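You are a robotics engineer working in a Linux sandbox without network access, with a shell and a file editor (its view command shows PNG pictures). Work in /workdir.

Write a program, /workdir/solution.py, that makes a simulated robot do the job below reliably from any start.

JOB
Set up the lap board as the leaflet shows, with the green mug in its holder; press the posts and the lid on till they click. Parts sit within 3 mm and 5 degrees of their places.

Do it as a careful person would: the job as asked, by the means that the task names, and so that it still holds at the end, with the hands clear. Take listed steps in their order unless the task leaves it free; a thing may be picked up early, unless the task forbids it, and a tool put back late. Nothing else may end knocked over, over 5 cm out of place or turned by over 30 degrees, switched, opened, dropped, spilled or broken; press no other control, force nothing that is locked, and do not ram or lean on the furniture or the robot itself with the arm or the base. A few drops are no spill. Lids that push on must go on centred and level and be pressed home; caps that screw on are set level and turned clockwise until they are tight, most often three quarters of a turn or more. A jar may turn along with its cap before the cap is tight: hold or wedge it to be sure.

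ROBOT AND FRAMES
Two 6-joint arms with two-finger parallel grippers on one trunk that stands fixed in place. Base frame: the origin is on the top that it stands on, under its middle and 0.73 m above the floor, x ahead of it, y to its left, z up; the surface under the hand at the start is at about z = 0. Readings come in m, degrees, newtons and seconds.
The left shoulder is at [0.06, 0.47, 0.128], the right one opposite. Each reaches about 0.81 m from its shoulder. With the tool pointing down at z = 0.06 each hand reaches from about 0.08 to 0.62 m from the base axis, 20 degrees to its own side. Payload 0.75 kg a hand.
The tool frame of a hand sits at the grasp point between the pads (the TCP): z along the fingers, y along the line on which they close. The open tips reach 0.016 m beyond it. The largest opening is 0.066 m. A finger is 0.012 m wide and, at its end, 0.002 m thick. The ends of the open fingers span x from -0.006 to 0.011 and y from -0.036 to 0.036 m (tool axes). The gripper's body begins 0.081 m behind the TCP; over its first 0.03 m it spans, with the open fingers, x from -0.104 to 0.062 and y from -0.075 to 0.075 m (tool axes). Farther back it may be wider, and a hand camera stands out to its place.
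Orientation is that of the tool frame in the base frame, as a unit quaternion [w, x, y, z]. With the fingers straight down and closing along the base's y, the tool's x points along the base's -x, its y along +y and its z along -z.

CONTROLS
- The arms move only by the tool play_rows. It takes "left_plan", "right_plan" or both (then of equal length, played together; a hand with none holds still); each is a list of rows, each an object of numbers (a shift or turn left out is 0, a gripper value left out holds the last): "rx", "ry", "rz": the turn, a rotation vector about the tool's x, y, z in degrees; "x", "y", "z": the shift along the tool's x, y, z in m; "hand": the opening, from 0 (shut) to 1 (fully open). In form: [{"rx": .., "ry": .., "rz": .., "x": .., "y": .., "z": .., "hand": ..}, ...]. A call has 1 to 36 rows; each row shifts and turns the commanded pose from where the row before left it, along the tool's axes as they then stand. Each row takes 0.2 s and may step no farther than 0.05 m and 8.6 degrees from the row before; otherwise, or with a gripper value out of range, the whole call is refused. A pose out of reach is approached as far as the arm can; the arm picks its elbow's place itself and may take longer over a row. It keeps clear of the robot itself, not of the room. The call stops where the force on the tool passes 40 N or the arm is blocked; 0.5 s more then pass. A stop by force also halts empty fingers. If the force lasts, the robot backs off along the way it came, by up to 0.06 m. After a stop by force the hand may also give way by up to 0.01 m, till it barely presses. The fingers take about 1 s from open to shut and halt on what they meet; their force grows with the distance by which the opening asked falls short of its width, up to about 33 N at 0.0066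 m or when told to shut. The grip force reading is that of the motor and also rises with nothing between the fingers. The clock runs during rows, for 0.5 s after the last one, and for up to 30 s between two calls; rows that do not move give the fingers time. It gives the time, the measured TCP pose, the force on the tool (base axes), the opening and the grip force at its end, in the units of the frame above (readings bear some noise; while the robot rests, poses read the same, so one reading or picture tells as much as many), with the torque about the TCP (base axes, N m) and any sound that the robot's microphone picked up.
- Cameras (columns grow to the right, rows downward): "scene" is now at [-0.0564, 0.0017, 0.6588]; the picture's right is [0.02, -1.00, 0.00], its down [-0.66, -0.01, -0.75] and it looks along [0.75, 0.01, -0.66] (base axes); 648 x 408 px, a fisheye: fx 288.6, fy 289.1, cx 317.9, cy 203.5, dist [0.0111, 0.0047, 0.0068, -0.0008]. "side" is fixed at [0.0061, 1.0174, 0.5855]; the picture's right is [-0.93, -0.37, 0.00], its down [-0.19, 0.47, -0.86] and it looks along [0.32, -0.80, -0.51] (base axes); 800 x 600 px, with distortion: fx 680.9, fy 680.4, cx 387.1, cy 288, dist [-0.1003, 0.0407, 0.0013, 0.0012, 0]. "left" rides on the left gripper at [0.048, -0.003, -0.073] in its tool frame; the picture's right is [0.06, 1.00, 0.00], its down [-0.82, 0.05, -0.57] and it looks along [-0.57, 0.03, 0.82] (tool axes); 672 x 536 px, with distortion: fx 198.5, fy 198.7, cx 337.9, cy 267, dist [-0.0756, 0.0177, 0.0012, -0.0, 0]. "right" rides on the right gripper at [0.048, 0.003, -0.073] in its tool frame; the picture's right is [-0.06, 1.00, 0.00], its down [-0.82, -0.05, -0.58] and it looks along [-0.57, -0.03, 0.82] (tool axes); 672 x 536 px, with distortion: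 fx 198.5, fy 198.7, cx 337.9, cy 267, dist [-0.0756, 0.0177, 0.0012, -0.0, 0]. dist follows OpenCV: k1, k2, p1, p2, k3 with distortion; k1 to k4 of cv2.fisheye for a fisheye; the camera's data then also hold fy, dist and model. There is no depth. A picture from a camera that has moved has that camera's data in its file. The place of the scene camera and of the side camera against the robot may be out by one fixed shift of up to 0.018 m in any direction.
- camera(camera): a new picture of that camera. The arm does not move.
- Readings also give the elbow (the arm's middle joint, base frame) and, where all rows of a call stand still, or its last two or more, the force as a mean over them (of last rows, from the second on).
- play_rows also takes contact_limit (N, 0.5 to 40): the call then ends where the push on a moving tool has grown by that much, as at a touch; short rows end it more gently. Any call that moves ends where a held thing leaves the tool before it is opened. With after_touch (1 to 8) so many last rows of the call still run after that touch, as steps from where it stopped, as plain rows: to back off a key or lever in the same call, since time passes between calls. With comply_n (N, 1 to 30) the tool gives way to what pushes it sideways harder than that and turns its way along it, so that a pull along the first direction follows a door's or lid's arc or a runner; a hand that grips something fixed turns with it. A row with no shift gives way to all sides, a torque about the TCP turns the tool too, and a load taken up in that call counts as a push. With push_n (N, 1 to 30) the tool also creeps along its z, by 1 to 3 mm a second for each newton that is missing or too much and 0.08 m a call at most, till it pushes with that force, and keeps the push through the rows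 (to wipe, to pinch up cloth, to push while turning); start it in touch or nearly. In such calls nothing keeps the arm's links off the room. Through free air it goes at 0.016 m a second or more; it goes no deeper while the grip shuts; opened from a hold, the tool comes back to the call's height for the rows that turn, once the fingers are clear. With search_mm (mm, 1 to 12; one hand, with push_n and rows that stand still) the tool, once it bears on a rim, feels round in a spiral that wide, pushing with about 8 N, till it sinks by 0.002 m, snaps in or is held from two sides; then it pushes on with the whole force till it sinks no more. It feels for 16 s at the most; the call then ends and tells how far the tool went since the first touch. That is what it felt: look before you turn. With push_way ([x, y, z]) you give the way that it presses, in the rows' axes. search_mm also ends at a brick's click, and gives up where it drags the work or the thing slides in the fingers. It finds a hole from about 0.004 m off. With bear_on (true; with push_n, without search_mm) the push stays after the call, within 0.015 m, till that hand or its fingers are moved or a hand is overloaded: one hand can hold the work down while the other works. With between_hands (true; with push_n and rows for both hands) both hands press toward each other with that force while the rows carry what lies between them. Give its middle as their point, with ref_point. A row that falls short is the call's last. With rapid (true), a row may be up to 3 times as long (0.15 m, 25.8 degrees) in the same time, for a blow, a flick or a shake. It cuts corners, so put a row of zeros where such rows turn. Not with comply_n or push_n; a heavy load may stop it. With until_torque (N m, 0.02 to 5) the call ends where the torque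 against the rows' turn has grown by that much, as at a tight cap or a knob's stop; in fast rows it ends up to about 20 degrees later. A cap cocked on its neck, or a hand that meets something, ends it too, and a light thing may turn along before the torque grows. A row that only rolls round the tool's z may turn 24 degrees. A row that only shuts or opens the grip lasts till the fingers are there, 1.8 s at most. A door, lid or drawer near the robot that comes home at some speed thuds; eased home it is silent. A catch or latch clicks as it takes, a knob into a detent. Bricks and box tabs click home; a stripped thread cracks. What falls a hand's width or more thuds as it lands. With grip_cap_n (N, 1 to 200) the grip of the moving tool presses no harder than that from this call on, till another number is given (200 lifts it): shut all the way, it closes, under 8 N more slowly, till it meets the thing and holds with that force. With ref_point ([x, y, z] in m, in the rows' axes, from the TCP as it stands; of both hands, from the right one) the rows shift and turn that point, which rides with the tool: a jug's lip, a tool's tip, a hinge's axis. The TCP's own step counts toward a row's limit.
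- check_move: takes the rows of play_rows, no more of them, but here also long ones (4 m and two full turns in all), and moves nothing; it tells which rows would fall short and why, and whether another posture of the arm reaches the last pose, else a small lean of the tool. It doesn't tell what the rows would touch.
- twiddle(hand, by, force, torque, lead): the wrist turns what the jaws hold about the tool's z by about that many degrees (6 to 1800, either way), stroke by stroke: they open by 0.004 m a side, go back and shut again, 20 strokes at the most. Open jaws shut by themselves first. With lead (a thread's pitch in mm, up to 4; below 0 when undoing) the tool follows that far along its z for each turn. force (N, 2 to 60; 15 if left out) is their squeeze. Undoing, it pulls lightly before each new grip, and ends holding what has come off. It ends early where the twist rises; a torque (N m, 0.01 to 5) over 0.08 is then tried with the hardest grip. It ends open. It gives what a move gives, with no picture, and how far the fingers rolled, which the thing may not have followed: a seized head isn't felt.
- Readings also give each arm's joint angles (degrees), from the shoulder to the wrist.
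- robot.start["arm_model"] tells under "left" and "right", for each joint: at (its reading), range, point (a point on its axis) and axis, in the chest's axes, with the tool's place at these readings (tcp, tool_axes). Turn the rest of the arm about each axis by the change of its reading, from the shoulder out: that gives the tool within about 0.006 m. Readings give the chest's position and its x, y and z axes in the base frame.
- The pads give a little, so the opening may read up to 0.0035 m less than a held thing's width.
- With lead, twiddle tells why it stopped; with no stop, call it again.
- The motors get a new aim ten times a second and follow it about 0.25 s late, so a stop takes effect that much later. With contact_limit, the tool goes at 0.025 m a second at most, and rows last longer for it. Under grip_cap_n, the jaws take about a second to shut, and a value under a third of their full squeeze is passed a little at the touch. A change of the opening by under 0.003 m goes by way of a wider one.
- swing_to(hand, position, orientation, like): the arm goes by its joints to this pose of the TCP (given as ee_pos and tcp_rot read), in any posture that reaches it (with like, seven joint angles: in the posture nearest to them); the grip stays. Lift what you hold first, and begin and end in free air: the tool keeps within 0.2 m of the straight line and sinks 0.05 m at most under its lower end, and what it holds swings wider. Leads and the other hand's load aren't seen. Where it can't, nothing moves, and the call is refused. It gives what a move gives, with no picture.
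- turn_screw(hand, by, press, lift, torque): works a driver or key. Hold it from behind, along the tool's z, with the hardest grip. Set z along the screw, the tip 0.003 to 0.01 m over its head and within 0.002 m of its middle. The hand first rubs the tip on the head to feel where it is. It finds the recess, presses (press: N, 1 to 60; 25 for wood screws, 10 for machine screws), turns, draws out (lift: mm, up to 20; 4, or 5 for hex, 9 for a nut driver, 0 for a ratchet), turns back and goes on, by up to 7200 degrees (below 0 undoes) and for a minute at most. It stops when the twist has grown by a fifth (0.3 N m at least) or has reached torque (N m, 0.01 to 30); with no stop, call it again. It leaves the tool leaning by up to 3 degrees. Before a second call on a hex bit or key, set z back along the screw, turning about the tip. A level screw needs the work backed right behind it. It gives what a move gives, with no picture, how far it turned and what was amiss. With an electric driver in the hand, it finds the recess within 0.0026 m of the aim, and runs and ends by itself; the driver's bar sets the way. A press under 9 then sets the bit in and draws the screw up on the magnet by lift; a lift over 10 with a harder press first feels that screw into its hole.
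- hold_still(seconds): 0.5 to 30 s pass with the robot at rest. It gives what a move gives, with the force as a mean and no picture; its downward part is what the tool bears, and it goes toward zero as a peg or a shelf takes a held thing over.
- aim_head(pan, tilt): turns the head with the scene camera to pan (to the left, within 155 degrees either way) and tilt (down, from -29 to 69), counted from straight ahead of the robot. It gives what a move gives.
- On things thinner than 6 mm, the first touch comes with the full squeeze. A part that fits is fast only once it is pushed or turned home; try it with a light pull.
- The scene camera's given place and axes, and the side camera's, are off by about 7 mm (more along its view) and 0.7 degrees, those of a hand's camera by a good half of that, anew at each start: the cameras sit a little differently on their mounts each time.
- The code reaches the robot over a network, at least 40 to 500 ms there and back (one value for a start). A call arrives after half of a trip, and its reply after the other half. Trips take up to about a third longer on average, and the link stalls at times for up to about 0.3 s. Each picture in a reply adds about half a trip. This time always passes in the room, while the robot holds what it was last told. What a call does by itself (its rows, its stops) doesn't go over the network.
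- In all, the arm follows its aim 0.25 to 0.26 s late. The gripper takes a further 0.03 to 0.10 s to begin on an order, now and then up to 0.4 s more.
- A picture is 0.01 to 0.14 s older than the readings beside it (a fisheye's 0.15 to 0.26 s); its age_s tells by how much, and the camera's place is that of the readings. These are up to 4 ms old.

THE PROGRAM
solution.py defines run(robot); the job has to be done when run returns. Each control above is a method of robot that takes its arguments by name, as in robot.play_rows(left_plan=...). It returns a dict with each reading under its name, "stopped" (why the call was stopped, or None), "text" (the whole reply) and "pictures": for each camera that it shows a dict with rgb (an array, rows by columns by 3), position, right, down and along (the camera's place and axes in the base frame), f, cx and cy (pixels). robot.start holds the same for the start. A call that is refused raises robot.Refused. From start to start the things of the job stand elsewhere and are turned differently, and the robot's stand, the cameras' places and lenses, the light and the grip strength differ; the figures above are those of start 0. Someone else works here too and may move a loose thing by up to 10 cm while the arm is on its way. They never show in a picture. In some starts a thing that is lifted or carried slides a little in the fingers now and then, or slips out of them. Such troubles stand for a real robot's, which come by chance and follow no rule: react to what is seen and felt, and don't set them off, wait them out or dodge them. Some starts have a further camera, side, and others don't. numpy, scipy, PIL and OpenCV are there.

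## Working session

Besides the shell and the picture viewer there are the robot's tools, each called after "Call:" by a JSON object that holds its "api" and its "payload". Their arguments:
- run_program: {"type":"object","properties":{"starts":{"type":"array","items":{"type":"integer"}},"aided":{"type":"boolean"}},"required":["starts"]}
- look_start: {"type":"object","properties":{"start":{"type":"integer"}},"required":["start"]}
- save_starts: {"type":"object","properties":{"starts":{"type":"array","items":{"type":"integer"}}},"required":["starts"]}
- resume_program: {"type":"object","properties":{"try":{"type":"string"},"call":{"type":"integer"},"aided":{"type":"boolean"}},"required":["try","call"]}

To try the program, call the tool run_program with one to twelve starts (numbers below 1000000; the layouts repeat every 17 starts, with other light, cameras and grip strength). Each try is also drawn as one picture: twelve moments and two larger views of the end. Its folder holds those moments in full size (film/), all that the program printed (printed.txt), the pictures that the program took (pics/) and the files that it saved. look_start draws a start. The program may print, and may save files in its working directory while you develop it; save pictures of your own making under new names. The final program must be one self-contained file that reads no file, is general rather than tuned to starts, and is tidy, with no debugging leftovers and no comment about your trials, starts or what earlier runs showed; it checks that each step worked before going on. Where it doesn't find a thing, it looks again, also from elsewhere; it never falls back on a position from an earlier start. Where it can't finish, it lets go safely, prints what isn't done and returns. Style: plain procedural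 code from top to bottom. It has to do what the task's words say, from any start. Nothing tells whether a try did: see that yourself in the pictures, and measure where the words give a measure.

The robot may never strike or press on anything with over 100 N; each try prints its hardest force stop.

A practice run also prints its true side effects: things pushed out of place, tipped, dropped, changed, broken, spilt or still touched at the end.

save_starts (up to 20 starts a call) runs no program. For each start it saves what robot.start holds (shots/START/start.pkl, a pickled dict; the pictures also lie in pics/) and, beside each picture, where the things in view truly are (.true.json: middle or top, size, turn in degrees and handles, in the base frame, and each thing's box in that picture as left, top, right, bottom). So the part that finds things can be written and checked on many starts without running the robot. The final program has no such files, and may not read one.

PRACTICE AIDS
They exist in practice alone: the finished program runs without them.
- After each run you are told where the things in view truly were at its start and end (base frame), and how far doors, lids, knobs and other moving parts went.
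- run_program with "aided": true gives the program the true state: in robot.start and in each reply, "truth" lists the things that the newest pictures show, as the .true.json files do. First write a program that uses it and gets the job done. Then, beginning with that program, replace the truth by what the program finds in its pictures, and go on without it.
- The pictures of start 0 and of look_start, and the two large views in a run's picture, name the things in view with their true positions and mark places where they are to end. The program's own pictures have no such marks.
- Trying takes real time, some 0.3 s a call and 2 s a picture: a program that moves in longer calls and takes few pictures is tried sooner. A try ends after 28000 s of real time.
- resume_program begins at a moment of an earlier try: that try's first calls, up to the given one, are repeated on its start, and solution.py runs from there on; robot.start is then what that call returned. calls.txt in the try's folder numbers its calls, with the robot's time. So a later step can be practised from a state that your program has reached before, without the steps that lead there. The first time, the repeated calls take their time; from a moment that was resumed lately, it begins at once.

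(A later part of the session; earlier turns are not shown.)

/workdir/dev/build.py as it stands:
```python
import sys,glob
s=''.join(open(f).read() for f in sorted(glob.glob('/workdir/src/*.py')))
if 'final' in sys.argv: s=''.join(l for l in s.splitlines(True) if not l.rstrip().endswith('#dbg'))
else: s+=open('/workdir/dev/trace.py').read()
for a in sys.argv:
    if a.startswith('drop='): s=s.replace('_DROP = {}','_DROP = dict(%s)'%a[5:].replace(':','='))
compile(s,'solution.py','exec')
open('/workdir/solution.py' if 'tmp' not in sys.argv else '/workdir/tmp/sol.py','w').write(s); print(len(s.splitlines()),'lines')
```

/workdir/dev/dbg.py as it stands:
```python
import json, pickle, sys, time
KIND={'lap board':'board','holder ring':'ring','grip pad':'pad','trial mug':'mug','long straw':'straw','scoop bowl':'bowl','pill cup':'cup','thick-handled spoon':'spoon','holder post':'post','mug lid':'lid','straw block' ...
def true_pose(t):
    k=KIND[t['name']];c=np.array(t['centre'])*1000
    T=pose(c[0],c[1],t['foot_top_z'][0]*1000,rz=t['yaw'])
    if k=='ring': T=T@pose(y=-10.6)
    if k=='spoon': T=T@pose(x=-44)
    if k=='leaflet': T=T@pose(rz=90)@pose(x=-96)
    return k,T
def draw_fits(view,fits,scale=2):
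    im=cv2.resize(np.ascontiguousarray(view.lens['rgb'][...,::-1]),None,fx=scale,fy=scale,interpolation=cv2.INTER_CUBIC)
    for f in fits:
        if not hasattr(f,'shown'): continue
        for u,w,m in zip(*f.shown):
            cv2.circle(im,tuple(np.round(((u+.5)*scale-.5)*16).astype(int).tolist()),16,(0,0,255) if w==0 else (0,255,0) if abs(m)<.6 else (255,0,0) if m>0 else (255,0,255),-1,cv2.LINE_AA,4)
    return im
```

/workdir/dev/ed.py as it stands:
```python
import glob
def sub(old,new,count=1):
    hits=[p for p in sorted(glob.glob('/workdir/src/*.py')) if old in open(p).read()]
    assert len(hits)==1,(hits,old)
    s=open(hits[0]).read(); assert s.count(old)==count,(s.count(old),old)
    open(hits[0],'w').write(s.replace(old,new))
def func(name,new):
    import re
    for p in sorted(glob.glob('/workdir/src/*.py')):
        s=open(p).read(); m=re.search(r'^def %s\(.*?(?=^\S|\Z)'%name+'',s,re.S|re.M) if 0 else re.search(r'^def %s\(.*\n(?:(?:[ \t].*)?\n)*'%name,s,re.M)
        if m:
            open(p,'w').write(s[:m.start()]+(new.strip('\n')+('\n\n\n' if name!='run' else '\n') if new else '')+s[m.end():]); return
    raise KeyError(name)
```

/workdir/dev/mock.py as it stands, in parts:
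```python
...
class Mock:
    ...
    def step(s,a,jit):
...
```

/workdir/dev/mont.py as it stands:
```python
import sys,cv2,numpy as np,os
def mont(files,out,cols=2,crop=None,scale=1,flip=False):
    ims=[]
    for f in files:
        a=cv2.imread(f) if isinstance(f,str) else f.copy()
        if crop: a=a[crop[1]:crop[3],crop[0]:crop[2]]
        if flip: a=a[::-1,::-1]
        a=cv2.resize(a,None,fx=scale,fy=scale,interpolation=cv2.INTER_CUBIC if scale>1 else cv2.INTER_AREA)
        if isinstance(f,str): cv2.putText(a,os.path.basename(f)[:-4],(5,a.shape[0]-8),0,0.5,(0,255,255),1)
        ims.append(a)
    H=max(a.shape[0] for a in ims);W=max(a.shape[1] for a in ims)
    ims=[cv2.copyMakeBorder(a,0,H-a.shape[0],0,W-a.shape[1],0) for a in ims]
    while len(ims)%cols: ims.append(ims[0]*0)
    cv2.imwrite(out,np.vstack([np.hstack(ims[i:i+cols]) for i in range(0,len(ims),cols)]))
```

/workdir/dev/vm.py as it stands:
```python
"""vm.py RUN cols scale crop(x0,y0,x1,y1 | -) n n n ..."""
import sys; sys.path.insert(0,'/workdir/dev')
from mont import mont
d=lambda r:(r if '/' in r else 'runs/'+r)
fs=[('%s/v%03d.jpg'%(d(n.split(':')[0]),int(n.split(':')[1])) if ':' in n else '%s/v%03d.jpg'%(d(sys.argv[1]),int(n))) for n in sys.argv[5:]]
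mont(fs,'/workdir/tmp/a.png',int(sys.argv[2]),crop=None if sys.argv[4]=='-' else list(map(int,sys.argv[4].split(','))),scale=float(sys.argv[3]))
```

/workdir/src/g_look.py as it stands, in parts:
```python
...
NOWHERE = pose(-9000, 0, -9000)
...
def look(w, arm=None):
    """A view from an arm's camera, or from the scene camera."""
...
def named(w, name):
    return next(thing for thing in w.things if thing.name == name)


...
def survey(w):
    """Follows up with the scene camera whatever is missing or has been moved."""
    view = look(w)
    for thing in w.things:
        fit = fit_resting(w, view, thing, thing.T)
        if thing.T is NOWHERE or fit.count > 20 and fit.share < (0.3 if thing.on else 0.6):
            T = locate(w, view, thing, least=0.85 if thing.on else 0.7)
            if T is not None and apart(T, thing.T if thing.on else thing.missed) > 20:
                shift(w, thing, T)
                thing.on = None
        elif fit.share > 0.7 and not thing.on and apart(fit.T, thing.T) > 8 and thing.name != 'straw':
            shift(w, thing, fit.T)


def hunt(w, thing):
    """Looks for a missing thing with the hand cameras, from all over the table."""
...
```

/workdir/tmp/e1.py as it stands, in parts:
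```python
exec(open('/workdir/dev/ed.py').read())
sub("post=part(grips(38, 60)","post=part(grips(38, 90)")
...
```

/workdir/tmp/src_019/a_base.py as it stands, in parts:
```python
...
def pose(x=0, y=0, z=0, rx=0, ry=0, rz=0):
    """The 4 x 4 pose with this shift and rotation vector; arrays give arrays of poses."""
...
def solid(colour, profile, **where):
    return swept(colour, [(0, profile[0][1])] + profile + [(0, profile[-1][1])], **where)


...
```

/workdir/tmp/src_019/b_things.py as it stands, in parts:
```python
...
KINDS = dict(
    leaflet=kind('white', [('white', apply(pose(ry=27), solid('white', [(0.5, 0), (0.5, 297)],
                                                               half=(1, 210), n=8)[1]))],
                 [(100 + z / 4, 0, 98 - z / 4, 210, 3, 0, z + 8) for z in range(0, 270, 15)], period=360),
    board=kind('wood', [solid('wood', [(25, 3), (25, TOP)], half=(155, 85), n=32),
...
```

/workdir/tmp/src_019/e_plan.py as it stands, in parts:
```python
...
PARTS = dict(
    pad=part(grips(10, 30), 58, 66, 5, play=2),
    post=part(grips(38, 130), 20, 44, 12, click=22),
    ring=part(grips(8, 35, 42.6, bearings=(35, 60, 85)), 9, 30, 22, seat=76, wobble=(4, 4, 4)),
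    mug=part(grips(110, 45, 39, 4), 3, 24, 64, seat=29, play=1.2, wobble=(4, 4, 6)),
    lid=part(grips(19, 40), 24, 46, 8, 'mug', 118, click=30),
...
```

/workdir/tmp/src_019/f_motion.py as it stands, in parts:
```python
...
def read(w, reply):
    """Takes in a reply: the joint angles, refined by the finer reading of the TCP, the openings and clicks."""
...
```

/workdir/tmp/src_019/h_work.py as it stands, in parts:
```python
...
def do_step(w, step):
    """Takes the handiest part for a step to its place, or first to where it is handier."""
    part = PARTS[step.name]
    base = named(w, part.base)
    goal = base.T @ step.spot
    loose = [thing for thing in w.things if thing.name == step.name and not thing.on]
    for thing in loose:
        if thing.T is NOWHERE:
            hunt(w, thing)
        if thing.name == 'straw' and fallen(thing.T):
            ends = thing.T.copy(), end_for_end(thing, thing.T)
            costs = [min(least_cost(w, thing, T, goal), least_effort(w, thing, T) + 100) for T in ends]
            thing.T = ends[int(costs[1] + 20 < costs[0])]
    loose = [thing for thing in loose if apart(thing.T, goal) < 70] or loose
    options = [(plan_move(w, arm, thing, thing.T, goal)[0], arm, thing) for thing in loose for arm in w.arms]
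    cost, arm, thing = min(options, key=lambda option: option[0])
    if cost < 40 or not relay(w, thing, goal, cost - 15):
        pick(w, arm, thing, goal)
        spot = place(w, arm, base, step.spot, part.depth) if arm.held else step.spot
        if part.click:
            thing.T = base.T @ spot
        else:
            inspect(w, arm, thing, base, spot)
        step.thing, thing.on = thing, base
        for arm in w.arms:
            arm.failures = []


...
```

```bash
cd /workdir && export OMP_NUM_THREADS=1 OPENBLAS_NUM_THREADS=1; python - <<'E'
exec(open('dev/ed.py').read())
sub("pose(ry=27), solid('white', [(0.5, 0), (0.5, 297)],","pose(ry=28), solid('white', [(0.5, 0), (0.5, 303)],")
sub("half=(1, 210), n=8)","half=(1, 211), n=8)")
sub("210, 3, 0, z + 8) for z in range(0, 270, 15)]","210, 3, 0, z + 8) for z in range(5, 270, 15)]")
sub('''    """Follows up with the scene camera whatever is missing or has been moved."""
    view = look(w)
    for thing in w.things:
''','''    """Follows up with the scene camera whatever is missing or has been moved.
    Missing things get a second turn, by when it is known what stands before them."""
    view = look(w)
    for thing in w.things + [thing for thing in w.things if thing.T is NOWHERE]:
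''')
sub('''    part = PARTS[step.name]
    base = named(w, part.base)
    goal = base.T @ step.spot
    loose = [thing for thing in w.things if thing.name == step.name and not thing.on]
    for thing in loose:
        if thing.T is NOWHERE:
            hunt(w, thing)
        if thing.name''','''    for thing in w.things:
        if thing.T is NOWHERE and (thing.name == step.name or step.tries < 3):
            hunt(w, thing)
    part = PARTS[step.name]
    base = named(w, part.base)
    goal = base.T @ step.spot
    loose = [thing for thing in w.things if thing.name == step.name and not thing.on]
    for thing in loose:
        if thing.name''')
E
grep -c "HUNT" runs/01[6789]*/log.txt | grep -v ":0"; grep -h HUNT runs/01[6789]*/log.txt | awk '{print $4}' | sort | uniq -c; cat dev/mock.py | head -40
```

```text
runs/016_start109/log.txt:1
runs/018_start123/log.txt:1
      1 pad
      1 post
"""A crude stand-in robot for catching errors in the logic: python dev/mock.py START [events]"""
import sys,os,pickle,json,subprocess
subprocess.run([sys.executable,'/workdir/dev/build.py','tmp'])
exec(compile(open('/workdir/tmp/sol.py').read(),'/workdir/tmp/sol.py','exec'))
exec(open('/workdir/dev/dbg.py').read())
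class Mock:
    class Refused(Exception): pass
    def __init__(s,st,events=()):
        s.rng=np.random.default_rng(st); s0=pickle.load(open(f'/workdir/shots/{st%17}/start.pkl','rb')); s.s0=s0; s.t=0; s.events=[e.split(':') for e in events]
        TR={}
        for cam in s0['pictures']:
            for t in json.load(open(f'/workdir/shots/{st%17}/pics/000_{cam}.true.json'))['things']:
                if t['name'] in KIND: TR[tuple(t['centre'])]=true_pose(t)
        s.things=[Record(name=k,kind=KINDS[k],T=T,clicked=False,on=None) for k,T in TR.values()]
        s.arms={}
        for h in SIDES:
            a=Record(name=h,stand=pose(),offsets=s.rng.normal(0,[1.5,.5,.5,4,1,4]),bias=s.rng.normal(0,.1,6),held=None,opening=66.)
            a.reading=np.delete(s0[h+'_joint angles'],2)*[-SIDES[h],1,1,-SIDES[h],1,-SIDES[h]]; a.cmd=tool(a,a.reading-sag(a,a.reading))
            a.given=inv(tool(a,a.reading))@camera_pose(s0['pictures'][h]); a.mount=pose(*s.rng.normal(0,[2,2,2,.2,.2,.2]))@a.given; s.arms[h]=a
        s.scene=camera_pose(pickle.load(open('/workdir/shots/4/start.pkl','rb'))['pictures']['scene']); s.err=pose(*s.rng.normal(0,[7,7,7,.5,.5,.5]))
        s.start=dict(s.reply(),pictures=s0['pictures']); s.gap=99
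    def reply(s,text='',stopped=None):
        r=dict(text=text,stopped=stopped,t=s.t)
        for h,a in s.arms.items():
            r[h+'_joint angles']=np.insert(a.reading*[-SIDES[h],1,1,-SIDES[h],1,-SIDES[h]],2,0).round(1).tolist(); r[h+'_ee_pos']=(tool(a,a.reading)[:3,3]/1000).round(4).tolist()
            r[h+'_opening']=a.opening/1000; r[h+'_ft_force']=[0,0,0]; r[h+'_grip_force']=0
        return r
    def aim_head(s,**k): return s.reply()
    def hold_still(s,seconds): s.t+=seconds; return s.reply()
    def swing_to(s,hand,position,orientation,like=None):
        a=s.arms[hand]; a.cmd=pose(*np.multiply(position,1000),*Rotation.from_quat(np.roll(orientation,-1)).as_rotvec(degrees=True)); s.step(a,0); return s.reply()
    def seats(s,t):
        B=named(s,'board').T; p=PARTS[t.name]; base=named(s,p.base).T
        return [base@pose(*at,p.seat) for at in dict(post=np.add(HOLDER,LUGS),lid=[(0,0)],straw=[(0,0)],cup=[CUP_RIM],bowl=[BOWL_RIM],spoon=[SLOT]).get(t.name,[HOLDER])]
    def floor(s,t):
        for S in s.seats(t):
            if norm(S[:2,3]-t.T[:2,3])<(9 if t.name in('straw','mug') else 3.5): return S[2,3],S
        return (TOP if box_gaps(apply(inv(named(s,'board').T),t.T[:3,3]*[1,1,0]+[0,0,1]),KINDS['board'].bulk)[0]<0 else 0),None
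    def step(s,a,jit):
        c=solve_joints(a,a.cmd); c=c+sag(a,c)+jit; a.reading=np.clip(a.reading,c-STICTION,c+STICTION); s.t+=.2; text=''
```

```bash
cd /workdir && export OMP_NUM_THREADS=1 OPENBLAS_NUM_THREADS=1; (timeout 500 python dev/mock.py 3 2>&1 | tail -5 | cut -c1-200); python dev/build.py; awk 'length>120' src/*.py
```

```text
1588 lines
The lap board is set up.
3 sim 496 s calls 440 pics 94 NOT PLACED: [] collisions 0
1588 lines
```

Call:
{"api": "run_program", "payload": {"starts": [123,140,144,145,146,147,148,149,150,151,152,153], "aided": true}}

```text
start 123: the program ran to its end; ended at 751 s after 494 calls; force stops 0; side effects: none; picture: runs/020_start123/film.png
truly, at the start (base frame, m): lap board middle [0.196, -0.028, 0.014], turned 86.0 degrees; holder ring middle [0.445, 0.415, 0.008], turned 88.0 degrees; grip pad middle [0.431, -0.454, 0.006], turned 106.0 degrees; trial mug middle [0.503, -0.326, 0.063], turned 141.0 degrees; long straw middle [0.329, -0.374, 0.1], turned -67.0 degrees; scoop bowl middle [0.338, 0.247, 0.023], turned -69.0 degrees; pill cup middle [0.169, 0.239, 0.019], turned -113.0 degrees; thick-handled spoon middle [0.322, -0.268, 0.013], turned 0.0 degrees; holder post middle [0.279, 0.405, 0.04], turned 74.0 degrees; holder post middle [0.474, 0.272, 0.04], turned -143.0 degrees; holder post middle [0.158, 0.383, 0.04], turned 45.0 degrees; mug lid middle [0.142, -0.301, 0.016], turned -75.0 degrees; straw block middle [0.329, -0.374, 0.023], turned -67.0 degrees; leaflet middle [0.541, -0.025, 0.133], turned -89.0 degrees; cutlery grip middle [0.35, -0.826, 0.054], turned -99.0 degrees
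truly, at the end (base frame, m): lap board middle [0.196, -0.028, 0.014], turned 86.0 degrees; holder ring middle [0.196, 0.08, 0.084], turned -33.0 degrees; grip pad middle [0.19, 0.07, 0.024], turned -178.0 degrees; trial mug middle [0.19, 0.07, 0.092], turned 155.0 degrees; long straw middle [0.19, 0.07, 0.128], turned -82.0 degrees; scoop bowl middle [0.155, -0.125, 0.041], turned -176.0 degrees; pill cup middle [0.125, -0.027, 0.037], turned 132.0 degrees; thick-handled spoon middle [0.263, -0.092, 0.031], turned 86.0 degrees; holder post middle [0.215, 0.02, 0.058], turned 31.0 degrees; holder post middle [0.133, 0.075, 0.058], turned -60.0 degrees; holder post middle [0.221, 0.118, 0.058], turned -49.0 degrees; mug lid middle [0.19, 0.07, 0.163], turned -22.0 degrees; straw block middle [0.328, -0.375, 0.023], turned -67.0 degrees
Trouble: stopped in row 10 (left hand): the held thing left the tool; the commanded pose is now the measured one
The lap board is set up.

start 140: the program ran to its end; ended at 802 s after 438 calls; force stops 0; side effects: none; picture: runs/020_start140/film.png
truly, at the start (base frame, m): lap board middle [0.196, -0.028, 0.014], turned 86.0 degrees; holder ring middle [0.445, 0.415, 0.008], turned 88.0 degrees; grip pad middle [0.431, -0.454, 0.006], turned 106.0 degrees; trial mug middle [0.503, -0.326, 0.063], turned 141.0 degrees; long straw middle [0.329, -0.374, 0.1], turned -67.0 degrees; scoop bowl middle [0.338, 0.247, 0.023], turned -69.0 degrees; pill cup middle [0.169, 0.239, 0.019], turned -113.0 degrees; thick-handled spoon middle [0.322, -0.268, 0.013], turned 0.0 degrees; holder post middle [0.279, 0.405, 0.04], turned 74.0 degrees; holder post middle [0.474, 0.272, 0.04], turned -143.0 degrees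; holder post middle [0.158, 0.383, 0.04], turned 45.0 degrees; mug lid middle [0.142, -0.301, 0.016], turned -75.0 degrees; straw block middle [0.329, -0.374, 0.023], turned -67.0 degrees; leaflet middle [0.541, -0.025, 0.133], turned -89.0 degrees; cutlery grip middle [0.35, -0.826, 0.054], turned -99.0 degrees
truly, at the end (base frame, m): lap board middle [0.196, -0.028, 0.014], turned 86.0 degrees; holder ring middle [0.195, 0.08, 0.084], turned -34.0 degrees; grip pad middle [0.189, 0.071, 0.024], turned -179.0 degrees; trial mug middle [0.189, 0.07, 0.092], turned 157.0 degrees; long straw middle [0.189, 0.071, 0.128], turned -13.0 degrees; scoop bowl middle [0.154, -0.124, 0.041], turned -162.0 degrees; pill cup middle [0.125, -0.026, 0.037], turned -167.0 degrees; thick-handled spoon middle [0.264, -0.093, 0.031], turned 86.0 degrees; holder post middle [0.215, 0.02, 0.058], turned 31.0 degrees; holder post middle [0.133, 0.075, 0.058], turned -145.0 degrees; holder post middle [0.221, 0.118, 0.058], turned -48.0 degrees; mug lid middle [0.189, 0.07, 0.163], turned -19.0 degrees; straw block middle [0.329, -0.375, 0.023], turned -67.0 degrees
The lap board is set up.

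start 144: the program ran to its end; ended at 634 s after 466 calls; force stops 0; side effects: none; picture: runs/020_start144/film.png
truly, at the start (base frame, m): lap board middle [0.349, 0.074, 0.014], turned -88.0 degrees; holder ring middle [0.213, 0.555, 0.008], turned 105.0 degrees; grip pad middle [0.264, -0.295, 0.006], turned -126.0 degrees; trial mug middle [0.245, -0.423, 0.063], turned 35.0 degrees; long straw middle [0.364, -0.301, 0.1], turned -80.0 degrees; scoop bowl middle [0.307, 0.388, 0.023], turned -96.0 degrees; pill cup middle [0.499, 0.33, 0.019], turned -123.0 degrees; thick-handled spoon middle [0.303, -0.164, 0.013], turned -1.0 degrees; holder post middle [0.105, 0.117, 0.04], turned -167.0 degrees; holder post middle [0.529, 0.261, 0.04], turned -157.0 degrees; holder post middle [0.432, 0.455, 0.04], turned -55.0 degrees; mug lid middle [0.12, -0.183, 0.016], turned -93.0 degrees; straw block middle [0.364, -0.301, 0.023], turned -80.0 degrees; leaflet middle [0.589, -0.039, 0.133], turned -90.0 degrees
truly, at the end (base frame, m): lap board middle [0.349, 0.074, 0.014], turned -88.0 degrees; holder ring middle [0.375, -0.024, 0.084], turned -88.0 degrees; grip pad middle [0.364, -0.023, 0.024], turned -114.0 degrees; trial mug middle [0.365, -0.025, 0.092], turned 168.0 degrees; long straw middle [0.365, -0.025, 0.128], turned -57.0 degrees; scoop bowl middle [0.38, 0.175, 0.041], turned -85.0 degrees; pill cup middle [0.417, 0.078, 0.037], turned -72.0 degrees; thick-handled spoon middle [0.274, 0.13, 0.031], turned -88.0 degrees; holder post middle [0.338, -0.074, 0.058], turned 175.0 degrees; holder post middle [0.334, 0.025, 0.058], turned 165.0 degrees; holder post middle [0.421, -0.022, 0.058], turned -93.0 degrees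; mug lid middle [0.365, -0.025, 0.163], turned -130.0 degrees; straw block middle [0.365, -0.301, 0.023], turned -80.0 degrees; cutlery grip middle [0.35, -0.726, 0.054], turned -99.0 degrees
The lap board is set up.

start 145: the program ran to its end; ended at 738 s after 508 calls; force stops 0; side effects: none; picture: runs/020_start145/film.png
truly, at the start (base frame, m): lap board middle [0.36, 0.082, 0.014], turned -88.0 degrees; holder ring middle [0.381, 0.563, 0.008], turned 76.0 degrees; grip pad middle [0.324, -0.266, 0.006], turned -34.0 degrees; trial mug middle [0.197, -0.354, 0.063], turned 119.0 degrees; long straw middle [0.333, -0.382, 0.1], turned -104.0 degrees; scoop bowl middle [0.255, 0.359, 0.023], turned -89.0 degrees; pill cup middle [0.444, 0.353, 0.019], turned -99.0 degrees; thick-handled spoon middle [0.482, -0.256, 0.013], turned 143.0 degrees; holder post middle [0.277, 0.476, 0.04], turned 98.0 degrees; holder post middle [0.125, 0.128, 0.04], turned 136.0 degrees; holder post middle [0.161, 0.298, 0.04], turned -144.0 degrees; mug lid middle [0.092, -0.186, 0.016], turned -68.0 degrees; leaflet middle [0.612, 0.067, 0.133], turned -92.0 degrees; straw block middle [0.333, -0.382, 0.023], turned -104.0 degrees
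truly, at the end (base frame, m): lap board middle [0.36, 0.082, 0.014], turned -88.0 degrees; holder ring middle [0.369, -0.007, 0.084], turned 32.0 degrees; grip pad middle [0.375, -0.015, 0.024], turned -22.0 degrees; trial mug middle [0.376, -0.016, 0.092], turned -156.0 degrees; long straw middle [0.376, -0.016, 0.128], turned -91.0 degrees; scoop bowl middle [0.39, 0.184, 0.041], turned -48.0 degrees; pill cup middle [0.431, 0.086, 0.037], turned -45.0 degrees; thick-handled spoon middle [0.285, 0.139, 0.031], turned -88.0 degrees; holder post middle [0.349, -0.066, 0.058], turned -40.0 degrees; holder post middle [0.432, -0.013, 0.058], turned 78.0 degrees; holder post middle [0.345, 0.033, 0.058], turned -82.0 degrees; mug lid middle [0.376, -0.016, 0.163], turned -126.0 degrees; straw block middle [0.334, -0.384, 0.023], turned -104.0 degrees; cutlery grip middle [0.35, -0.726, 0.054], turned -99.0 degrees
Trouble: stopped in row 8 (right hand): the held thing left the tool; the commanded pose is now the measured one
Trouble: stopped in row 8 (right hand): the held thing left the tool; the commanded pose is now the measured one
The lap board is set up.

start 146: the program ran to its end; ended at 772 s after 442 calls; force stops 0; side effects: none; picture: runs/020_start146/film.png
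truly, at the start (base frame, m): lap board middle [0.262, -0.005, 0.014], turned 165.0 degrees; holder ring middle [0.412, 0.464, 0.008], turned 123.0 degrees; grip pad middle [0.196, -0.489, 0.006], turned 146.0 degrees; trial mug middle [0.353, -0.352, 0.063], turned -83.0 degrees; long straw middle [0.464, -0.353, 0.1], turned -55.0 degrees; scoop bowl middle [0.295, 0.292, 0.023], turned -98.0 degrees; pill cup middle [0.427, 0.281, 0.019], turned -31.0 degrees; thick-handled spoon middle [0.289, -0.236, 0.013], turned -4.0 degrees; holder post middle [0.273, 0.488, 0.04], turned 168.0 degrees; holder post middle [0.093, 0.188, 0.04], turned -125.0 degrees; holder post middle [0.054, 0.247, 0.04], turned -95.0 degrees; mug lid middle [0.086, -0.297, 0.016], turned -23.0 degrees; leaflet middle [0.593, -0.015, 0.133], turned -86.0 degrees; straw block middle [0.464, -0.353, 0.023], turned -55.0 degrees
truly, at the end (base frame, m): lap board middle [0.262, -0.005, 0.014], turned 165.0 degrees; holder ring middle [0.161, -0.002, 0.084], turned 165.0 degrees; grip pad middle [0.164, 0.01, 0.024], turned -139.0 degrees; trial mug middle [0.164, 0.007, 0.092], turned -17.0 degrees; long straw middle [0.164, 0.006, 0.128], turned 5.0 degrees; scoop bowl middle [0.35, -0.064, 0.041], turned -49.0 degrees; pill cup middle [0.245, -0.072, 0.037], turned -88.0 degrees; thick-handled spoon middle [0.337, 0.049, 0.031], turned 165.0 degrees; holder post middle [0.124, 0.049, 0.058], turned 123.0 degrees; holder post middle [0.149, -0.046, 0.058], turned -149.0 degrees; holder post middle [0.219, 0.024, 0.058], turned -10.0 degrees; mug lid middle [0.164, 0.007, 0.163], turned -48.0 degrees; straw block middle [0.463, -0.354, 0.023], turned -55.0 degrees
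The lap board is set up.

start 147: the program ran to its end; ended at 690 s after 470 calls; force stops 0; side effects: none; picture: runs/020_start147/film.png
truly, at the start (base frame, m): lap board middle [0.329, 0.061, 0.014], turned -92.0 degrees; holder ring middle [0.42, 0.53, 0.008], turned 53.0 degrees; grip pad middle [0.123, -0.35, 0.006], turned -45.0 degrees; trial mug middle [0.472, -0.29, 0.063], turned 40.0 degrees; long straw middle [0.353, -0.38, 0.1], turned -70.0 degrees; scoop bowl middle [0.064, 0.163, 0.023], turned 17.0 degrees; pill cup middle [0.356, 0.298, 0.019], turned -139.0 degrees; thick-handled spoon middle [0.135, -0.181, 0.013], turned 108.0 degrees; holder post middle [0.436, 0.332, 0.04], turned -108.0 degrees; holder post middle [0.145, 0.281, 0.04], turned 59.0 degrees; holder post middle [0.34, 0.413, 0.04], turned -118.0 degrees; mug lid middle [0.347, -0.273, 0.016], turned 15.0 degrees; leaflet middle [0.581, 0.107, 0.133], turned -88.0 degrees; straw block middle [0.353, -0.38, 0.023], turned -70.0 degrees
truly, at the end (base frame, m): lap board middle [0.329, 0.061, 0.014], turned -92.0 degrees; holder ring middle [0.333, -0.028, 0.084], turned 28.0 degrees; grip pad middle [0.338, -0.037, 0.024], turned -86.0 degrees; trial mug middle [0.338, -0.038, 0.092], turned 88.0 degrees; long straw middle [0.337, -0.039, 0.128], turned -33.0 degrees; scoop bowl middle [0.366, 0.16, 0.041], turned 157.0 degrees; pill cup middle [0.397, 0.06, 0.037], turned -41.0 degrees; thick-handled spoon middle [0.258, 0.122, 0.031], turned -92.0 degrees; holder post middle [0.308, -0.086, 0.058], turned 180.0 degrees; holder post middle [0.311, 0.013, 0.058], turned 76.0 degrees; holder post middle [0.395, -0.039, 0.058], turned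 -141.0 degrees; mug lid middle [0.338, -0.038, 0.163], turned 53.0 degrees; straw block middle [0.352, -0.378, 0.023], turned -70.0 degrees; cutlery grip middle [0.35, -0.726, 0.054], turned -99.0 degrees
Trouble: stopped in row 8 (left hand): the held thing left the tool; the commanded pose is now the measured one
The lap board is set up.

start 148: the program ran to its end; ended at 834 s after 521 calls; force stops 0; side effects: none; picture: runs/020_start148/film.png
truly, at the start (base frame, m): lap board middle [0.268, 0.08, 0.014], turned 2.0 degrees; holder ring middle [0.112, 0.315, 0.008], turned 153.0 degrees; grip pad middle [0.096, -0.344, 0.006], turned 166.0 degrees; trial mug middle [0.391, -0.4, 0.063], turned -136.0 degrees; long straw middle [0.393, -0.267, 0.1], turned -113.0 degrees; scoop bowl middle [0.359, 0.37, 0.023], turned -86.0 degrees; pill cup middle [0.524, 0.395, 0.019], turned -81.0 degrees; thick-handled spoon middle [0.309, -0.111, 0.013], turned -1.0 degrees; holder post middle [0.48, 0.32, 0.04], turned 85.0 degrees; holder post middle [0.198, 0.565, 0.04], turned 168.0 degrees; holder post middle [0.271, 0.504, 0.04], turned -15.0 degrees; mug lid middle [0.095, -0.174, 0.016], turned -2.0 degrees; leaflet middle [0.607, 0.05, 0.133], turned -93.0 degrees; straw block middle [0.393, -0.267, 0.023], turned -113.0 degrees
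truly, at the end (base frame, m): lap board middle [0.268, 0.08, 0.014], turned 2.0 degrees; holder ring middle [0.375, 0.09, 0.084], turned -118.0 degrees; grip pad middle [0.366, 0.097, 0.024], turned -2.0 degrees; trial mug middle [0.365, 0.095, 0.092], turned -62.0 degrees; long straw middle [0.366, 0.096, 0.128], turned 11.0 degrees; scoop bowl middle [0.167, 0.11, 0.041], turned -101.0 degrees; pill cup middle [0.263, 0.15, 0.037], turned 111.0 degrees; thick-handled spoon middle [0.211, 0.005, 0.031], turned 2.0 degrees; holder post middle [0.318, 0.065, 0.058], turned 87.0 degrees; holder post middle [0.364, 0.153, 0.058], turned 31.0 degrees; holder post middle [0.416, 0.069, 0.058], turned -42.0 degrees; mug lid middle [0.365, 0.095, 0.163], turned 40.0 degrees; cutlery grip middle [0.35, -0.726, 0.054], turned -99.0 degrees; straw block middle [0.393, -0.266, 0.023], turned -113.0 degrees
Trouble: the mug does not go into its place
Trouble: the bowl is not where it was
Trouble: stopped in row 11 (left hand): the held thing left the tool; the commanded pose is now the measured one
The lap board is set up.

start 149: the program ran to its end; ended at 692 s after 483 calls; force stops 0; side effects: none; picture: runs/020_start149/film.png
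truly, at the start (base frame, m): lap board middle [0.349, -0.039, 0.014], turned -86.0 degrees; holder ring middle [0.332, 0.47, 0.008], turned 141.0 degrees; grip pad middle [0.08, -0.15, 0.006], turned -5.0 degrees; trial mug middle [0.356, -0.326, 0.063], turned 175.0 degrees; long straw middle [0.401, -0.45, 0.1], turned -80.0 degrees; scoop bowl middle [0.368, 0.262, 0.023], turned 56.0 degrees; pill cup middle [0.092, 0.152, 0.019], turned 146.0 degrees; thick-handled spoon middle [0.183, -0.33, 0.013], turned -161.0 degrees; holder post middle [0.263, 0.328, 0.04], turned 3.0 degrees; holder post middle [0.499, 0.21, 0.04], turned -176.0 degrees; holder post middle [0.116, -0.001, 0.04], turned 176.0 degrees; mug lid middle [0.287, -0.518, 0.016], turned 62.0 degrees; leaflet middle [0.601, -0.031, 0.133], turned -89.0 degrees; straw block middle [0.401, -0.45, 0.023], turned -80.0 degrees
truly, at the end (base frame, m): lap board middle [0.349, -0.039, 0.014], turned -86.0 degrees; holder ring middle [0.363, -0.146, 0.084], turned 154.0 degrees; grip pad middle [0.367, -0.135, 0.024], turned -51.0 degrees; trial mug middle [0.367, -0.137, 0.092], turned -153.0 degrees; long straw middle [0.367, -0.136, 0.128], turned -27.0 degrees; scoop bowl middle [0.376, 0.064, 0.041], turned 4.0 degrees; pill cup middle [0.418, -0.031, 0.037], turned 133.0 degrees; thick-handled spoon middle [0.274, 0.016, 0.031], turned -86.0 degrees; holder post middle [0.425, -0.131, 0.058], turned -94.0 degrees; holder post middle [0.336, -0.088, 0.058], turned -172.0 degrees; holder post middle [0.343, -0.187, 0.058], turned -150.0 degrees; mug lid middle [0.367, -0.137, 0.163], turned 116.0 degrees; straw block middle [0.401, -0.45, 0.023], turned -80.0 degrees
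Trouble: the cup is not in the fingers as it should be
Trouble: the cup is not in the fingers as it should be
Trouble: the cup is not in the fingers as it should be
The lap board is set up.

start 150: the program ran to its end; ended at 720 s after 466 calls; force stops 0; side effects: none; picture: runs/020_start150/film.png
truly, at the start (base frame, m): lap board middle [0.34, -0.025, 0.014], turned -87.0 degrees; holder ring middle [0.25, 0.442, 0.008], turned 68.0 degrees; grip pad middle [0.272, -0.465, 0.006], turned 163.0 degrees; trial mug middle [0.051, -0.173, 0.063], turned -60.0 degrees; long straw middle [0.376, -0.458, 0.1], turned -114.0 degrees; scoop bowl middle [0.317, 0.261, 0.023], turned -93.0 degrees; pill cup middle [0.389, 0.429, 0.019], turned -39.0 degrees; thick-handled spoon middle [0.306, -0.253, 0.013], turned 0.0 degrees; holder post middle [0.427, 0.351, 0.04], turned -55.0 degrees; holder post middle [0.195, 0.233, 0.04], turned -53.0 degrees; holder post middle [0.499, 0.2, 0.04], turned -28.0 degrees; mug lid middle [0.218, -0.356, 0.016], turned -108.0 degrees; leaflet middle [0.61, -0.075, 0.133], turned -89.0 degrees
truly, at the end (base frame, m): lap board middle [0.34, -0.025, 0.014], turned -87.0 degrees; holder ring middle [0.352, -0.132, 0.084], turned 153.0 degrees; grip pad middle [0.358, -0.121, 0.024], turned 176.0 degrees; trial mug middle [0.356, -0.124, 0.092], turned -117.0 degrees; long straw middle [0.356, -0.123, 0.128], turned -59.0 degrees; scoop bowl middle [0.368, 0.076, 0.041], turned -61.0 degrees; pill cup middle [0.409, -0.02, 0.037], turned -95.0 degrees; thick-handled spoon middle [0.264, 0.032, 0.031], turned -87.0 degrees; holder post middle [0.326, -0.075, 0.058], turned -91.0 degrees; holder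 post middle [0.414, -0.119, 0.058], turned -151.0 degrees; holder post middle [0.332, -0.173, 0.058], turned 5.0 degrees; mug lid middle [0.356, -0.124, 0.163], turned -95.0 degrees; straw block middle [0.376, -0.458, 0.023], turned -114.0 degrees
The lap board is set up.

start 151: the program ran to its end; ended at 635 s after 454 calls; force stops 0; side effects: none; picture: runs/020_start151/film.png
truly, at the start (base frame, m): lap board middle [0.352, -0.015, 0.014], turned -91.0 degrees; holder ring middle [0.235, 0.431, 0.008], turned -103.0 degrees; grip pad middle [0.236, -0.511, 0.006], turned 162.0 degrees; trial mug middle [0.426, -0.319, 0.063], turned 22.0 degrees; long straw middle [0.362, -0.437, 0.1], turned -69.0 degrees; scoop bowl middle [0.292, 0.263, 0.023], turned -89.0 degrees; pill cup middle [0.503, 0.241, 0.019], turned -19.0 degrees; thick-handled spoon middle [0.104, -0.261, 0.013], turned 144.0 degrees; holder post middle [0.382, 0.348, 0.04], turned 21.0 degrees; holder post middle [0.622, 0.23, 0.04], turned -166.0 degrees; holder post middle [0.194, 0.036, 0.04], turned -148.0 degrees; mug lid middle [0.253, -0.301, 0.016], turned -92.0 degrees; leaflet middle [0.602, -0.031, 0.133], turned -93.0 degrees; straw block middle [0.362, -0.437, 0.023], turned -69.0 degrees
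truly, at the end (base frame, m): lap board middle [0.351, -0.015, 0.014], turned -91.0 degrees; holder ring middle [0.357, -0.104, 0.084], turned 30.0 degrees; grip pad middle [0.362, -0.112, 0.024], turned -168.0 degrees; trial mug middle [0.363, -0.114, 0.092], turned 64.0 degrees; long straw middle [0.362, -0.115, 0.128], turned -23.0 degrees; scoop bowl middle [0.388, 0.086, 0.041], turned -40.0 degrees; pill cup middle [0.421, -0.012, 0.037], turned -29.0 degrees; thick-handled spoon middle [0.281, 0.046, 0.031], turned -91.0 degrees; holder post middle [0.42, -0.114, 0.058], turned 89.0 degrees; holder post middle [0.335, -0.063, 0.058], turned -127.0 degrees; holder post middle [0.334, -0.162, 0.058], turned -119.0 degrees; mug lid middle [0.363, -0.114, 0.163], turned -84.0 degrees; straw block middle [0.362, -0.437, 0.023], turned -69.0 degrees
The lap board is set up.

start 152: the program ran to its end; ended at 729 s after 456 calls; force stops 0; side effects: none; picture: runs/020_start152/film.png
truly, at the start (base frame, m): lap board middle [0.301, -0.028, 0.014], turned -91.0 degrees; holder ring middle [0.275, 0.452, 0.008], turned 106.0 degrees; grip pad middle [0.244, -0.437, 0.006], turned 63.0 degrees; trial mug middle [0.448, -0.36, 0.063], turned -13.0 degrees; long straw middle [0.336, -0.453, 0.1], turned -103.0 degrees; scoop bowl middle [0.323, 0.263, 0.023], turned -87.0 degrees; pill cup middle [0.433, 0.305, 0.019], turned -173.0 degrees; thick-handled spoon middle [0.314, -0.249, 0.013], turned 1.0 degrees; holder post middle [0.141, 0.087, 0.04], turned -117.0 degrees; holder post middle [0.224, 0.331, 0.04], turned 174.0 degrees; holder post middle [0.209, 0.28, 0.04], turned -18.0 degrees; mug lid middle [0.186, -0.33,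 0.016], turned -88.0 degrees; leaflet middle [0.577, -0.017, 0.133], turned -96.0 degrees; straw block middle [0.336, -0.453, 0.023], turned -103.0 degrees
truly, at the end (base frame, m): lap board middle [0.301, -0.027, 0.014], turned -91.0 degrees; holder ring middle [0.306, -0.135, 0.084], turned 149.0 degrees; grip pad middle [0.311, -0.126, 0.024], turned -28.0 degrees; trial mug middle [0.313, -0.126, 0.092], turned 15.0 degrees; long straw middle [0.313, -0.125, 0.128], turned -50.0 degrees; scoop bowl middle [0.336, 0.072, 0.041], turned -145.0 degrees; pill cup middle [0.37, -0.025, 0.037], turned 104.0 degrees; thick-handled spoon middle [0.23, 0.032, 0.031], turned -91.0 degrees; holder post middle [0.283, -0.175, 0.058], turned -138.0 degrees; holder post middle [0.284, -0.076, 0.058], turned 153.0 degrees; holder post middle [0.369, -0.126, 0.058], turned -129.0 degrees; mug lid middle [0.313, -0.126, 0.163], turned -79.0 degrees; straw block middle [0.336, -0.452, 0.023], turned -103.0 degrees
The lap board is set up.

start 153: the program ran to its end; ended at 781 s after 482 calls; force stops 0; side effects: none; picture: runs/020_start153/film.png
truly, at the start (base frame, m): lap board middle [0.297, 0.054, 0.014], turned -179.0 degrees; holder ring middle [0.47, 0.519, 0.008], turned 31.0 degrees; grip pad middle [0.502, -0.334, 0.006], turned -47.0 degrees; trial mug middle [0.403, -0.169, 0.063], turned 132.0 degrees; long straw middle [0.344, -0.337, 0.1], turned -92.0 degrees; scoop bowl middle [0.277, 0.293, 0.023], turned -2.0 degrees; pill cup middle [0.498, 0.39, 0.019], turned -41.0 degrees; thick-handled spoon middle [0.227, -0.207, 0.013], turned 178.0 degrees; holder post middle [0.193, 0.39, 0.04], turned 113.0 degrees;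 holder post middle [0.202, 0.21, 0.04], turned 85.0 degrees; holder post middle [0.389, 0.313, 0.04], turned 128.0 degrees; mug lid middle [0.158, -0.304, 0.016], turned -70.0 degrees; leaflet middle [0.604, 0.074, 0.133], turned -90.0 degrees; straw block middle [0.344, -0.337, 0.023], turned -92.0 degrees
truly, at the end (base frame, m): lap board middle [0.297, 0.054, 0.014], turned -179.0 degrees; holder ring middle [0.208, 0.046, 0.084], turned -59.0 degrees; grip pad middle [0.199, 0.039, 0.024], turned 5.0 degrees; trial mug middle [0.2, 0.04, 0.092], turned -169.0 degrees; long straw middle [0.199, 0.04, 0.128], turned -44.0 degrees; scoop bowl middle [0.397, 0.022, 0.041], turned 52.0 degrees; pill cup middle [0.3, -0.015, 0.037], turned -91.0 degrees; thick-handled spoon middle [0.355, 0.128, 0.031], turned -179.0 degrees; holder post middle [0.149, 0.068, 0.058], turned 104.0 degrees; holder post middle [0.248, 0.07, 0.058], turned 66.0 degrees; holder post middle [0.2, -0.017, 0.058], turned 29.0 degrees; mug lid middle [0.2, 0.04, 0.163], turned -10.0 degrees; straw block middle [0.345, -0.336, 0.023], turned -92.0 degrees; cutlery grip middle [0.35, -0.726, 0.054], turned -99.0 degrees
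The lap board is set up.
```

```bash
cd /workdir && export OMP_NUM_THREADS=1 OPENBLAS_NUM_THREADS=1; cp -r src tmp/src_020; python dev/an.py 020 2>&1 | sed 's/stopped in row [0-9]* (\(l\|r\)[a-z]* hand): the held thing left the tool;* */drop/g' | cut -c1-260; grep -n "fit cup" runs/020_start149/log.txt | awk '$6<0.7' | cut -c1-170 | head -20
```

```text
020_start123 pad 0.9 mug 0.9 straw 0.9 bowl 0.8 cup 1.9 spoon 0.6 lid 0.9 posts(3) 0.5 F (9, '201', 'post')
       pick post x4, plan post x4 settle9@79 [drop]@141 settle10@361
020_start140 pad 0.8 mug 1.2 straw 0.8 bowl 1.3 cup 1.0 spoon 1.0 lid 1.2 posts(3) 0.5 F (8, '312', 'straw')
020_start144 pad 0.7 mug 1.5 straw 1.5 bowl 0.5 cup 1.9 spoon 1.7 lid 1.5 posts(3) 0.5 F (9, '331', 'straw')
       plan lid x2 settle10@261
020_start145 pad 0.6 mug 0.9 straw 0.9 bowl 1.2 cup 1.6 spoon 0.7 lid 0.9 posts(3) 0.4 F (10, '184', 'post')
       pick lid x3, plan lid x3 [drop]@279
020_start146 pad 1.0 mug 2.0 straw 3.0 bowl 0.9 cup 1.2 spoon 1.4 lid 2.0 posts(3) 0.4 F (11, '172', 'post')
       plan cup x2
020_start147 pad 0.3 mug 0.7 straw 1.9 bowl 1.1 cup 2.2 spoon 1.5 lid 0.7 posts(3) 0.2 F (8, '454', 'spoon')
       pick bowl x2, plan bowl x2 [drop]@388
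020_start148 pad 1.4 mug 1.1 straw 0.4 bowl 1.3 cup 0.8 spoon 0.9 lid 1.1 posts(3) 0.5 F (8, '352', 'straw')
       pick mug x2, plan mug x2, seat mug x2, pick bowl x3, plan bowl x3 [the mug does not go into its place]@225 [the bowl is not where it was]@418 thud@438 [drop]@438
020_start149 pad 1.1 mug 1.8 straw 1.1 bowl 0.7 cup 0.8 spoon 1.2 lid 1.8 posts(3) 0.4 F (9, '401', 'cup')
       pick cup x2, plan cup x2 [the cup is not in the fingers as it should be]@355 LET_GO@365
020_start150 pad 1.4 mug 2.2 straw 1.6 bowl 1.3 cup 1.0 spoon 1.4 lid 2.2 posts(3) 0.4 F (8, '229', 'ring')
020_start151 pad 1.3 mug 1.0 straw 2.1 bowl 1.3 cup 1.7 spoon 0.8 lid 1.0 posts(3) 0.5 F (8, '364', 'cup')
       plan ring x2
020_start152 pad 1.1 mug 1.1 straw 1.1 bowl 1.1 cup 1.5 spoon 1.4 lid 1.1 posts(3) 0.4 F (12, '108', 'post')
       plan ring x3
020_start153 pad 1.3 mug 1.0 straw 0.3 bowl 1.2 cup 0.9 spoon 1.0 lid 1.0 posts(3) 0.3 F (9, '213', 'ring')
       pick spoon x2, plan spoon x2, seat spoon x2 RELAY@412
778:[355 513]   fit cup share 0.11 n 122 moved [-0.2  4.   0.  -0.4 -5.1  0.3] ERR [  8.2  -2.9 -28.8] yaw 0.0 tilt 5.5/11 z [0.069, 0.117]
779:[355 513]   fit cup share 0.11 n 122 moved [-0.9  3.8  1.2 -0.4 -5.2  0.1] ERR [  8.5  -4.  -29.8] yaw 0.0 tilt 5.6/11 z [0.069, 0.117]
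780:[355 513]   fit cup share 0.12 n 121 moved [ 1.6  4.8  4.2  0.2 12.5 -0. ] ERR [  7.6   0.3 -37.2] yaw 0.0 tilt 12.2/11 z [0.069, 0.117]
781:[355 513]   fit cup share 0.14 n 124 moved [ 1.9  5.3  6.3  0.5 16.3 -0.2] ERR [  8.5  -0.6 -39.4] yaw 0.0 tilt 3.9/11 z [0.069, 0.117]
782:[355 513]   fit cup share 0.12 n 121 moved [ 0.1  4.2  2.   0.1 11.1 -0.1] ERR [  6.8   0.4 -34.2] yaw 0.0 tilt 22.7/11 z [0.069, 0.117]
783:[355 513]   fit cup share 0.09 n 124 moved [ 7.   0.2  4.6 -0.   1.3  0.1] ERR [  3.9  -2.8 -38. ] yaw 0.0 tilt 27.0/11 z [0.069, 0.117]
784:[355 513]   fit cup share 0.13 n 119 moved [-2.1  3.7 -0.  -0.1  6.   0.1] ERR [  6.6  -0.2 -30.9] yaw 0.0 tilt 33.6/11 z [0.069, 0.117]
785:[355 513]   fit cup share 0.10 n 116 moved [-0.3  0.9 -0.7 -0.1  2.3 -0. ] ERR [  4.6  -2.8 -40.2] yaw 0.0 tilt 1.9/11 z [0.069, 0.117]
786:[355 513]   fit cup share 0.12 n 112 moved [-7.1  5.5  0.1  0.1 -1.4  0. ] ERR [ 12.2  -8.5 -47.3] yaw 0.0 tilt 1.8/11 z [0.069, 0.117]
794:[360 526]   fit cup share 0.09 n 125 moved [-1.6 -2.7  0.   0.3 -4.9 -0.2] ERR [  2.3  -5.3 -27.3] yaw 0.0 tilt 5.2/11 z [0.047, 0.095]
795:[360 526]   fit cup share 0.09 n 120 moved [-2.6 -2.2 -0.5  0.3 -5.3 -0.1] ERR [  3.2  -6.3 -27.2] yaw 0.0 tilt 5.6/11 z [0.047, 0.095]
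796:[360 526]   fit cup share 0.11 n 137 moved [ 3.8  0.6  2.2 -0.2 11.1  0.1] ERR [  3.3   2.  -35.2] yaw 0.0 tilt 10.9/11 z [0.047, 0.095]
797:[360 526]   fit cup share 0.13 n 135 moved [ 1.3 -4.2  5.6 -0.5 20.1  0. ] ERR [ -0.1  -2.4 -38. ] yaw 0.0 tilt 7.9/11 z [0.047, 0.095]
798:[360 526]   fit cup share 0.12 n 134 moved [ 1.  -0.2  0.2 -0.1 12.4  0.1] ERR [  2.5   1.5 -32. ] yaw 0.0 tilt 24.1/11 z [0.047, 0.095]
799:[360 526]   fit cup share 0.11 n 133 moved [ 7.1  0.7  4.5 -0.1  2.   0. ] ERR [  4.6  -1.1 -37.4] yaw 0.0 tilt 26.3/11 z [0.047, 0.095]
800:[360 526]   fit cup share 0.14 n 133 moved [-2.4 -2.9 -0.1 -0.2  7.   0.3] ERR [  0.8  -1.5 -30.1] yaw 0.0 tilt 34.7/11 z [0.047, 0.095]
801:[360 526]   fit cup share 0.11 n 131 moved [-4.9 -4.7  1.  -0.5 10.7  0.1] ERR [  0.4  -5.2 -39.8] yaw 0.0 tilt 10.5/11 z [0.047, 0.095]
802:[360 526]   fit cup share 0.13 n 119 moved [-8.  -4.4 -0.8 -0.2  1.5  0.1] ERR [  2.5 -10.4 -45.7] yaw 0.0 tilt 1.3/11 z [0.047, 0.095]
811:[365 536]   fit cup share 0.10 n 125 moved [-1.6 -2.8  0.   0.3 -5.7 -0.2] ERR [  1.4  -5.6 -27.2] yaw 0.0 tilt 6.0/11 z [0.043, 0.092]
812:[365 536]   fit cup share 0.08 n 120 moved [-2.6 -2.2 -0.5  0.3 -5.1 -0. ] ERR [  2.3  -6.4 -27.2] yaw 0.0 tilt 5.4/11 z [0.043, 0.092]
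```

```bash
cd /workdir && awk -F'[][ ]' '$2>=341 && $2<=354' runs/020_start149/log.txt | grep -v "fit \(leaflet\|block\|bowl\|mug\|pad\|straw\|lid\|post\|ring\|board\|spoon\)" | cut -c1-160 | tail -12; echo;  awk -F'[][ ]' '$2>=211 && $2<=226' runs/020_start148/log.txt | grep -v "fit \(leaflet\|block\|bowl\|cup\|pad\|straw\|lid\|post\|ring\|board\|spoon\)" | grep "plan\|fit\|fing\|TROU" | cut -c1-160 | tail -12; python dev/vm.py 020_start149 3 0.6 300,100,1000,800 351 355 365
```

```text
[347 501] LOOK left v347
[347 501]   fit cup share 1.00 n 182 moved [-0.3  0.1  1.1 -0.2 -0.   0. ] ERR [2.5 0.2 1.1] yaw 0.0 tilt 0.2/0 z [0.0, 0.038]
[348 502]     move l 2 at [ 94.2 152.6  27.1] miss [-0.2  0.5  1.3] [-0.11 -0.3   0.06  0.25  0.19  0.  ] F [ 0.6 -1.5 -1.9] open 60.2
[348 502]    settle 1 miss [-0.3  0.3  1.1] [ 0.  -0.2 -0.3] bias [ 0.29  0.11 -0.06 -0.36  0.48  0.4 ]
[349 504]    fingers (0,) -> 36.3 20.5
[349 504] IS_FAST left
[350 506]     move l 8 at [ 94.2 152.5  79.1] miss [-0.4 -0.1  1.3] [-0.03 -0.35  0.17 -0.09 -0.22  0.1 ] F [ 0.8  0.1 -1.9] open 36.3
[352 507] LOOK left v352
[352 507]   fit cup share 0.97 n 153 moved [ 0.6 -0.5  0.1 -0.1 -1.6  0.1] ERR [ 3.   0.9 -0.2] yaw 0.0 tilt 2.4/1 z [0.052, 0.091]
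[352 507]   fit cup share 0.97 n 152 moved [ 0.3 -0.5  0.6 -0.3 -1.3  0.1] ERR [ 3.   0.7 -0.4] yaw 0.0 tilt 2.1/1 z [0.052, 0.091]
[352 507] PLACE left board
[353 512]     move l 20 at [420.2 -31.3  73.1] miss [-0.8 -0.7 -1.4] [-0.19 -0.61  1.48  0.27 -1.25 -0.27] F [ 0.3 -0.5  1.2] open 29.0

[211 360]   fit mug share 0.92 n 88 moved [-1.4  1.3 -0.2  0.   0.   1.1] ERR [-1.4 -3.  -0.7] yaw 0.0 tilt 0.0/0 z [0.0, 0.125]
[212 362]    fingers (24,) -> 24.6 0.1
[212 362]    plan right mug cost 5.8 tilt 30 [ -0. -39. 110.]
[215 367]   fit mug share 0.83 n 189 moved [ 0.4  0.5 -0.3 -0.1  0.1  3.8] ERR [-2.4 -3.9 -0.8] yaw 0.0 tilt 0.2/0 z [0.0, 0.125]
[215 367]   fit mug share 0.84 n 189 moved [-1.7  0.4  0.  -0.2  0.1  1.5] ERR [-2.5 -3.6 -0.6] yaw 0.0 tilt 0.2/0 z [0.0, 0.125]
[219 372]   fit mug share 0.79 n 152 moved [-1.1 -0.   0.5 -0.   0.2 -0.5] ERR [-2.3 -3.4 -0. ] yaw 0.0 tilt 0.2/0 z [0.0, 0.125]
[222 376]    fingers (0,) -> 3.1 21.5
[225 379]   fit mug share 0.84 n 135 moved [ 1.2  0.1 -0.  -4.7  0.1  2.8] ERR [-2.3 -3.7 -0.5] yaw 0.0 tilt 4.2/4 z [0.047, 0.181]
[225 379]   fit mug share 0.82 n 136 moved [ 2.   0.1 -0.2 -4.5  0.   1.8] ERR [-2.4 -3.7 -0.3] yaw 0.0 tilt 4.1/4 z [0.047, 0.181]
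[225 379] TROUBLE place the mug does not go into its place[ WARN:0@0.008] global loadsave.cpp:275 findDecoder imread_('runs/020_start149/v351.jpg'): can't open/read file: check file path/integrity
Traceback (most recent call last):
  File "/workdir/dev/vm.py", line 6, in <module>
    mont(fs,'/workdir/tmp/a.png',int(sys.argv[2]),crop=None if sys.argv[4]=='-' else list(map(int,sys.argv[4].split(','))),scale=float(sys.argv[3]))
    ~~~~^^^^^^^^^^^^^^^^^^^^^^^^^^^^^^^^^^^^^^^^^^^^^^^^^^^^^^^^^^^^^^^^^^^^^^^^^^^^^^^^^^^^^^^^^^^^^^^^^^^^^^^^^^^^^^^^^^^^^^^^^^^^^^^^^^^^^^^^^^^^
  File "/workdir/dev/mont.py", line 6, in mont
    if crop: a=a[crop[1]:crop[3],crop[0]:crop[2]]
               ~^^^^^^^^^^^^^^^^^^^^^^^^^^^^^^^^^
TypeError: 'NoneType' object is not subscriptable
```

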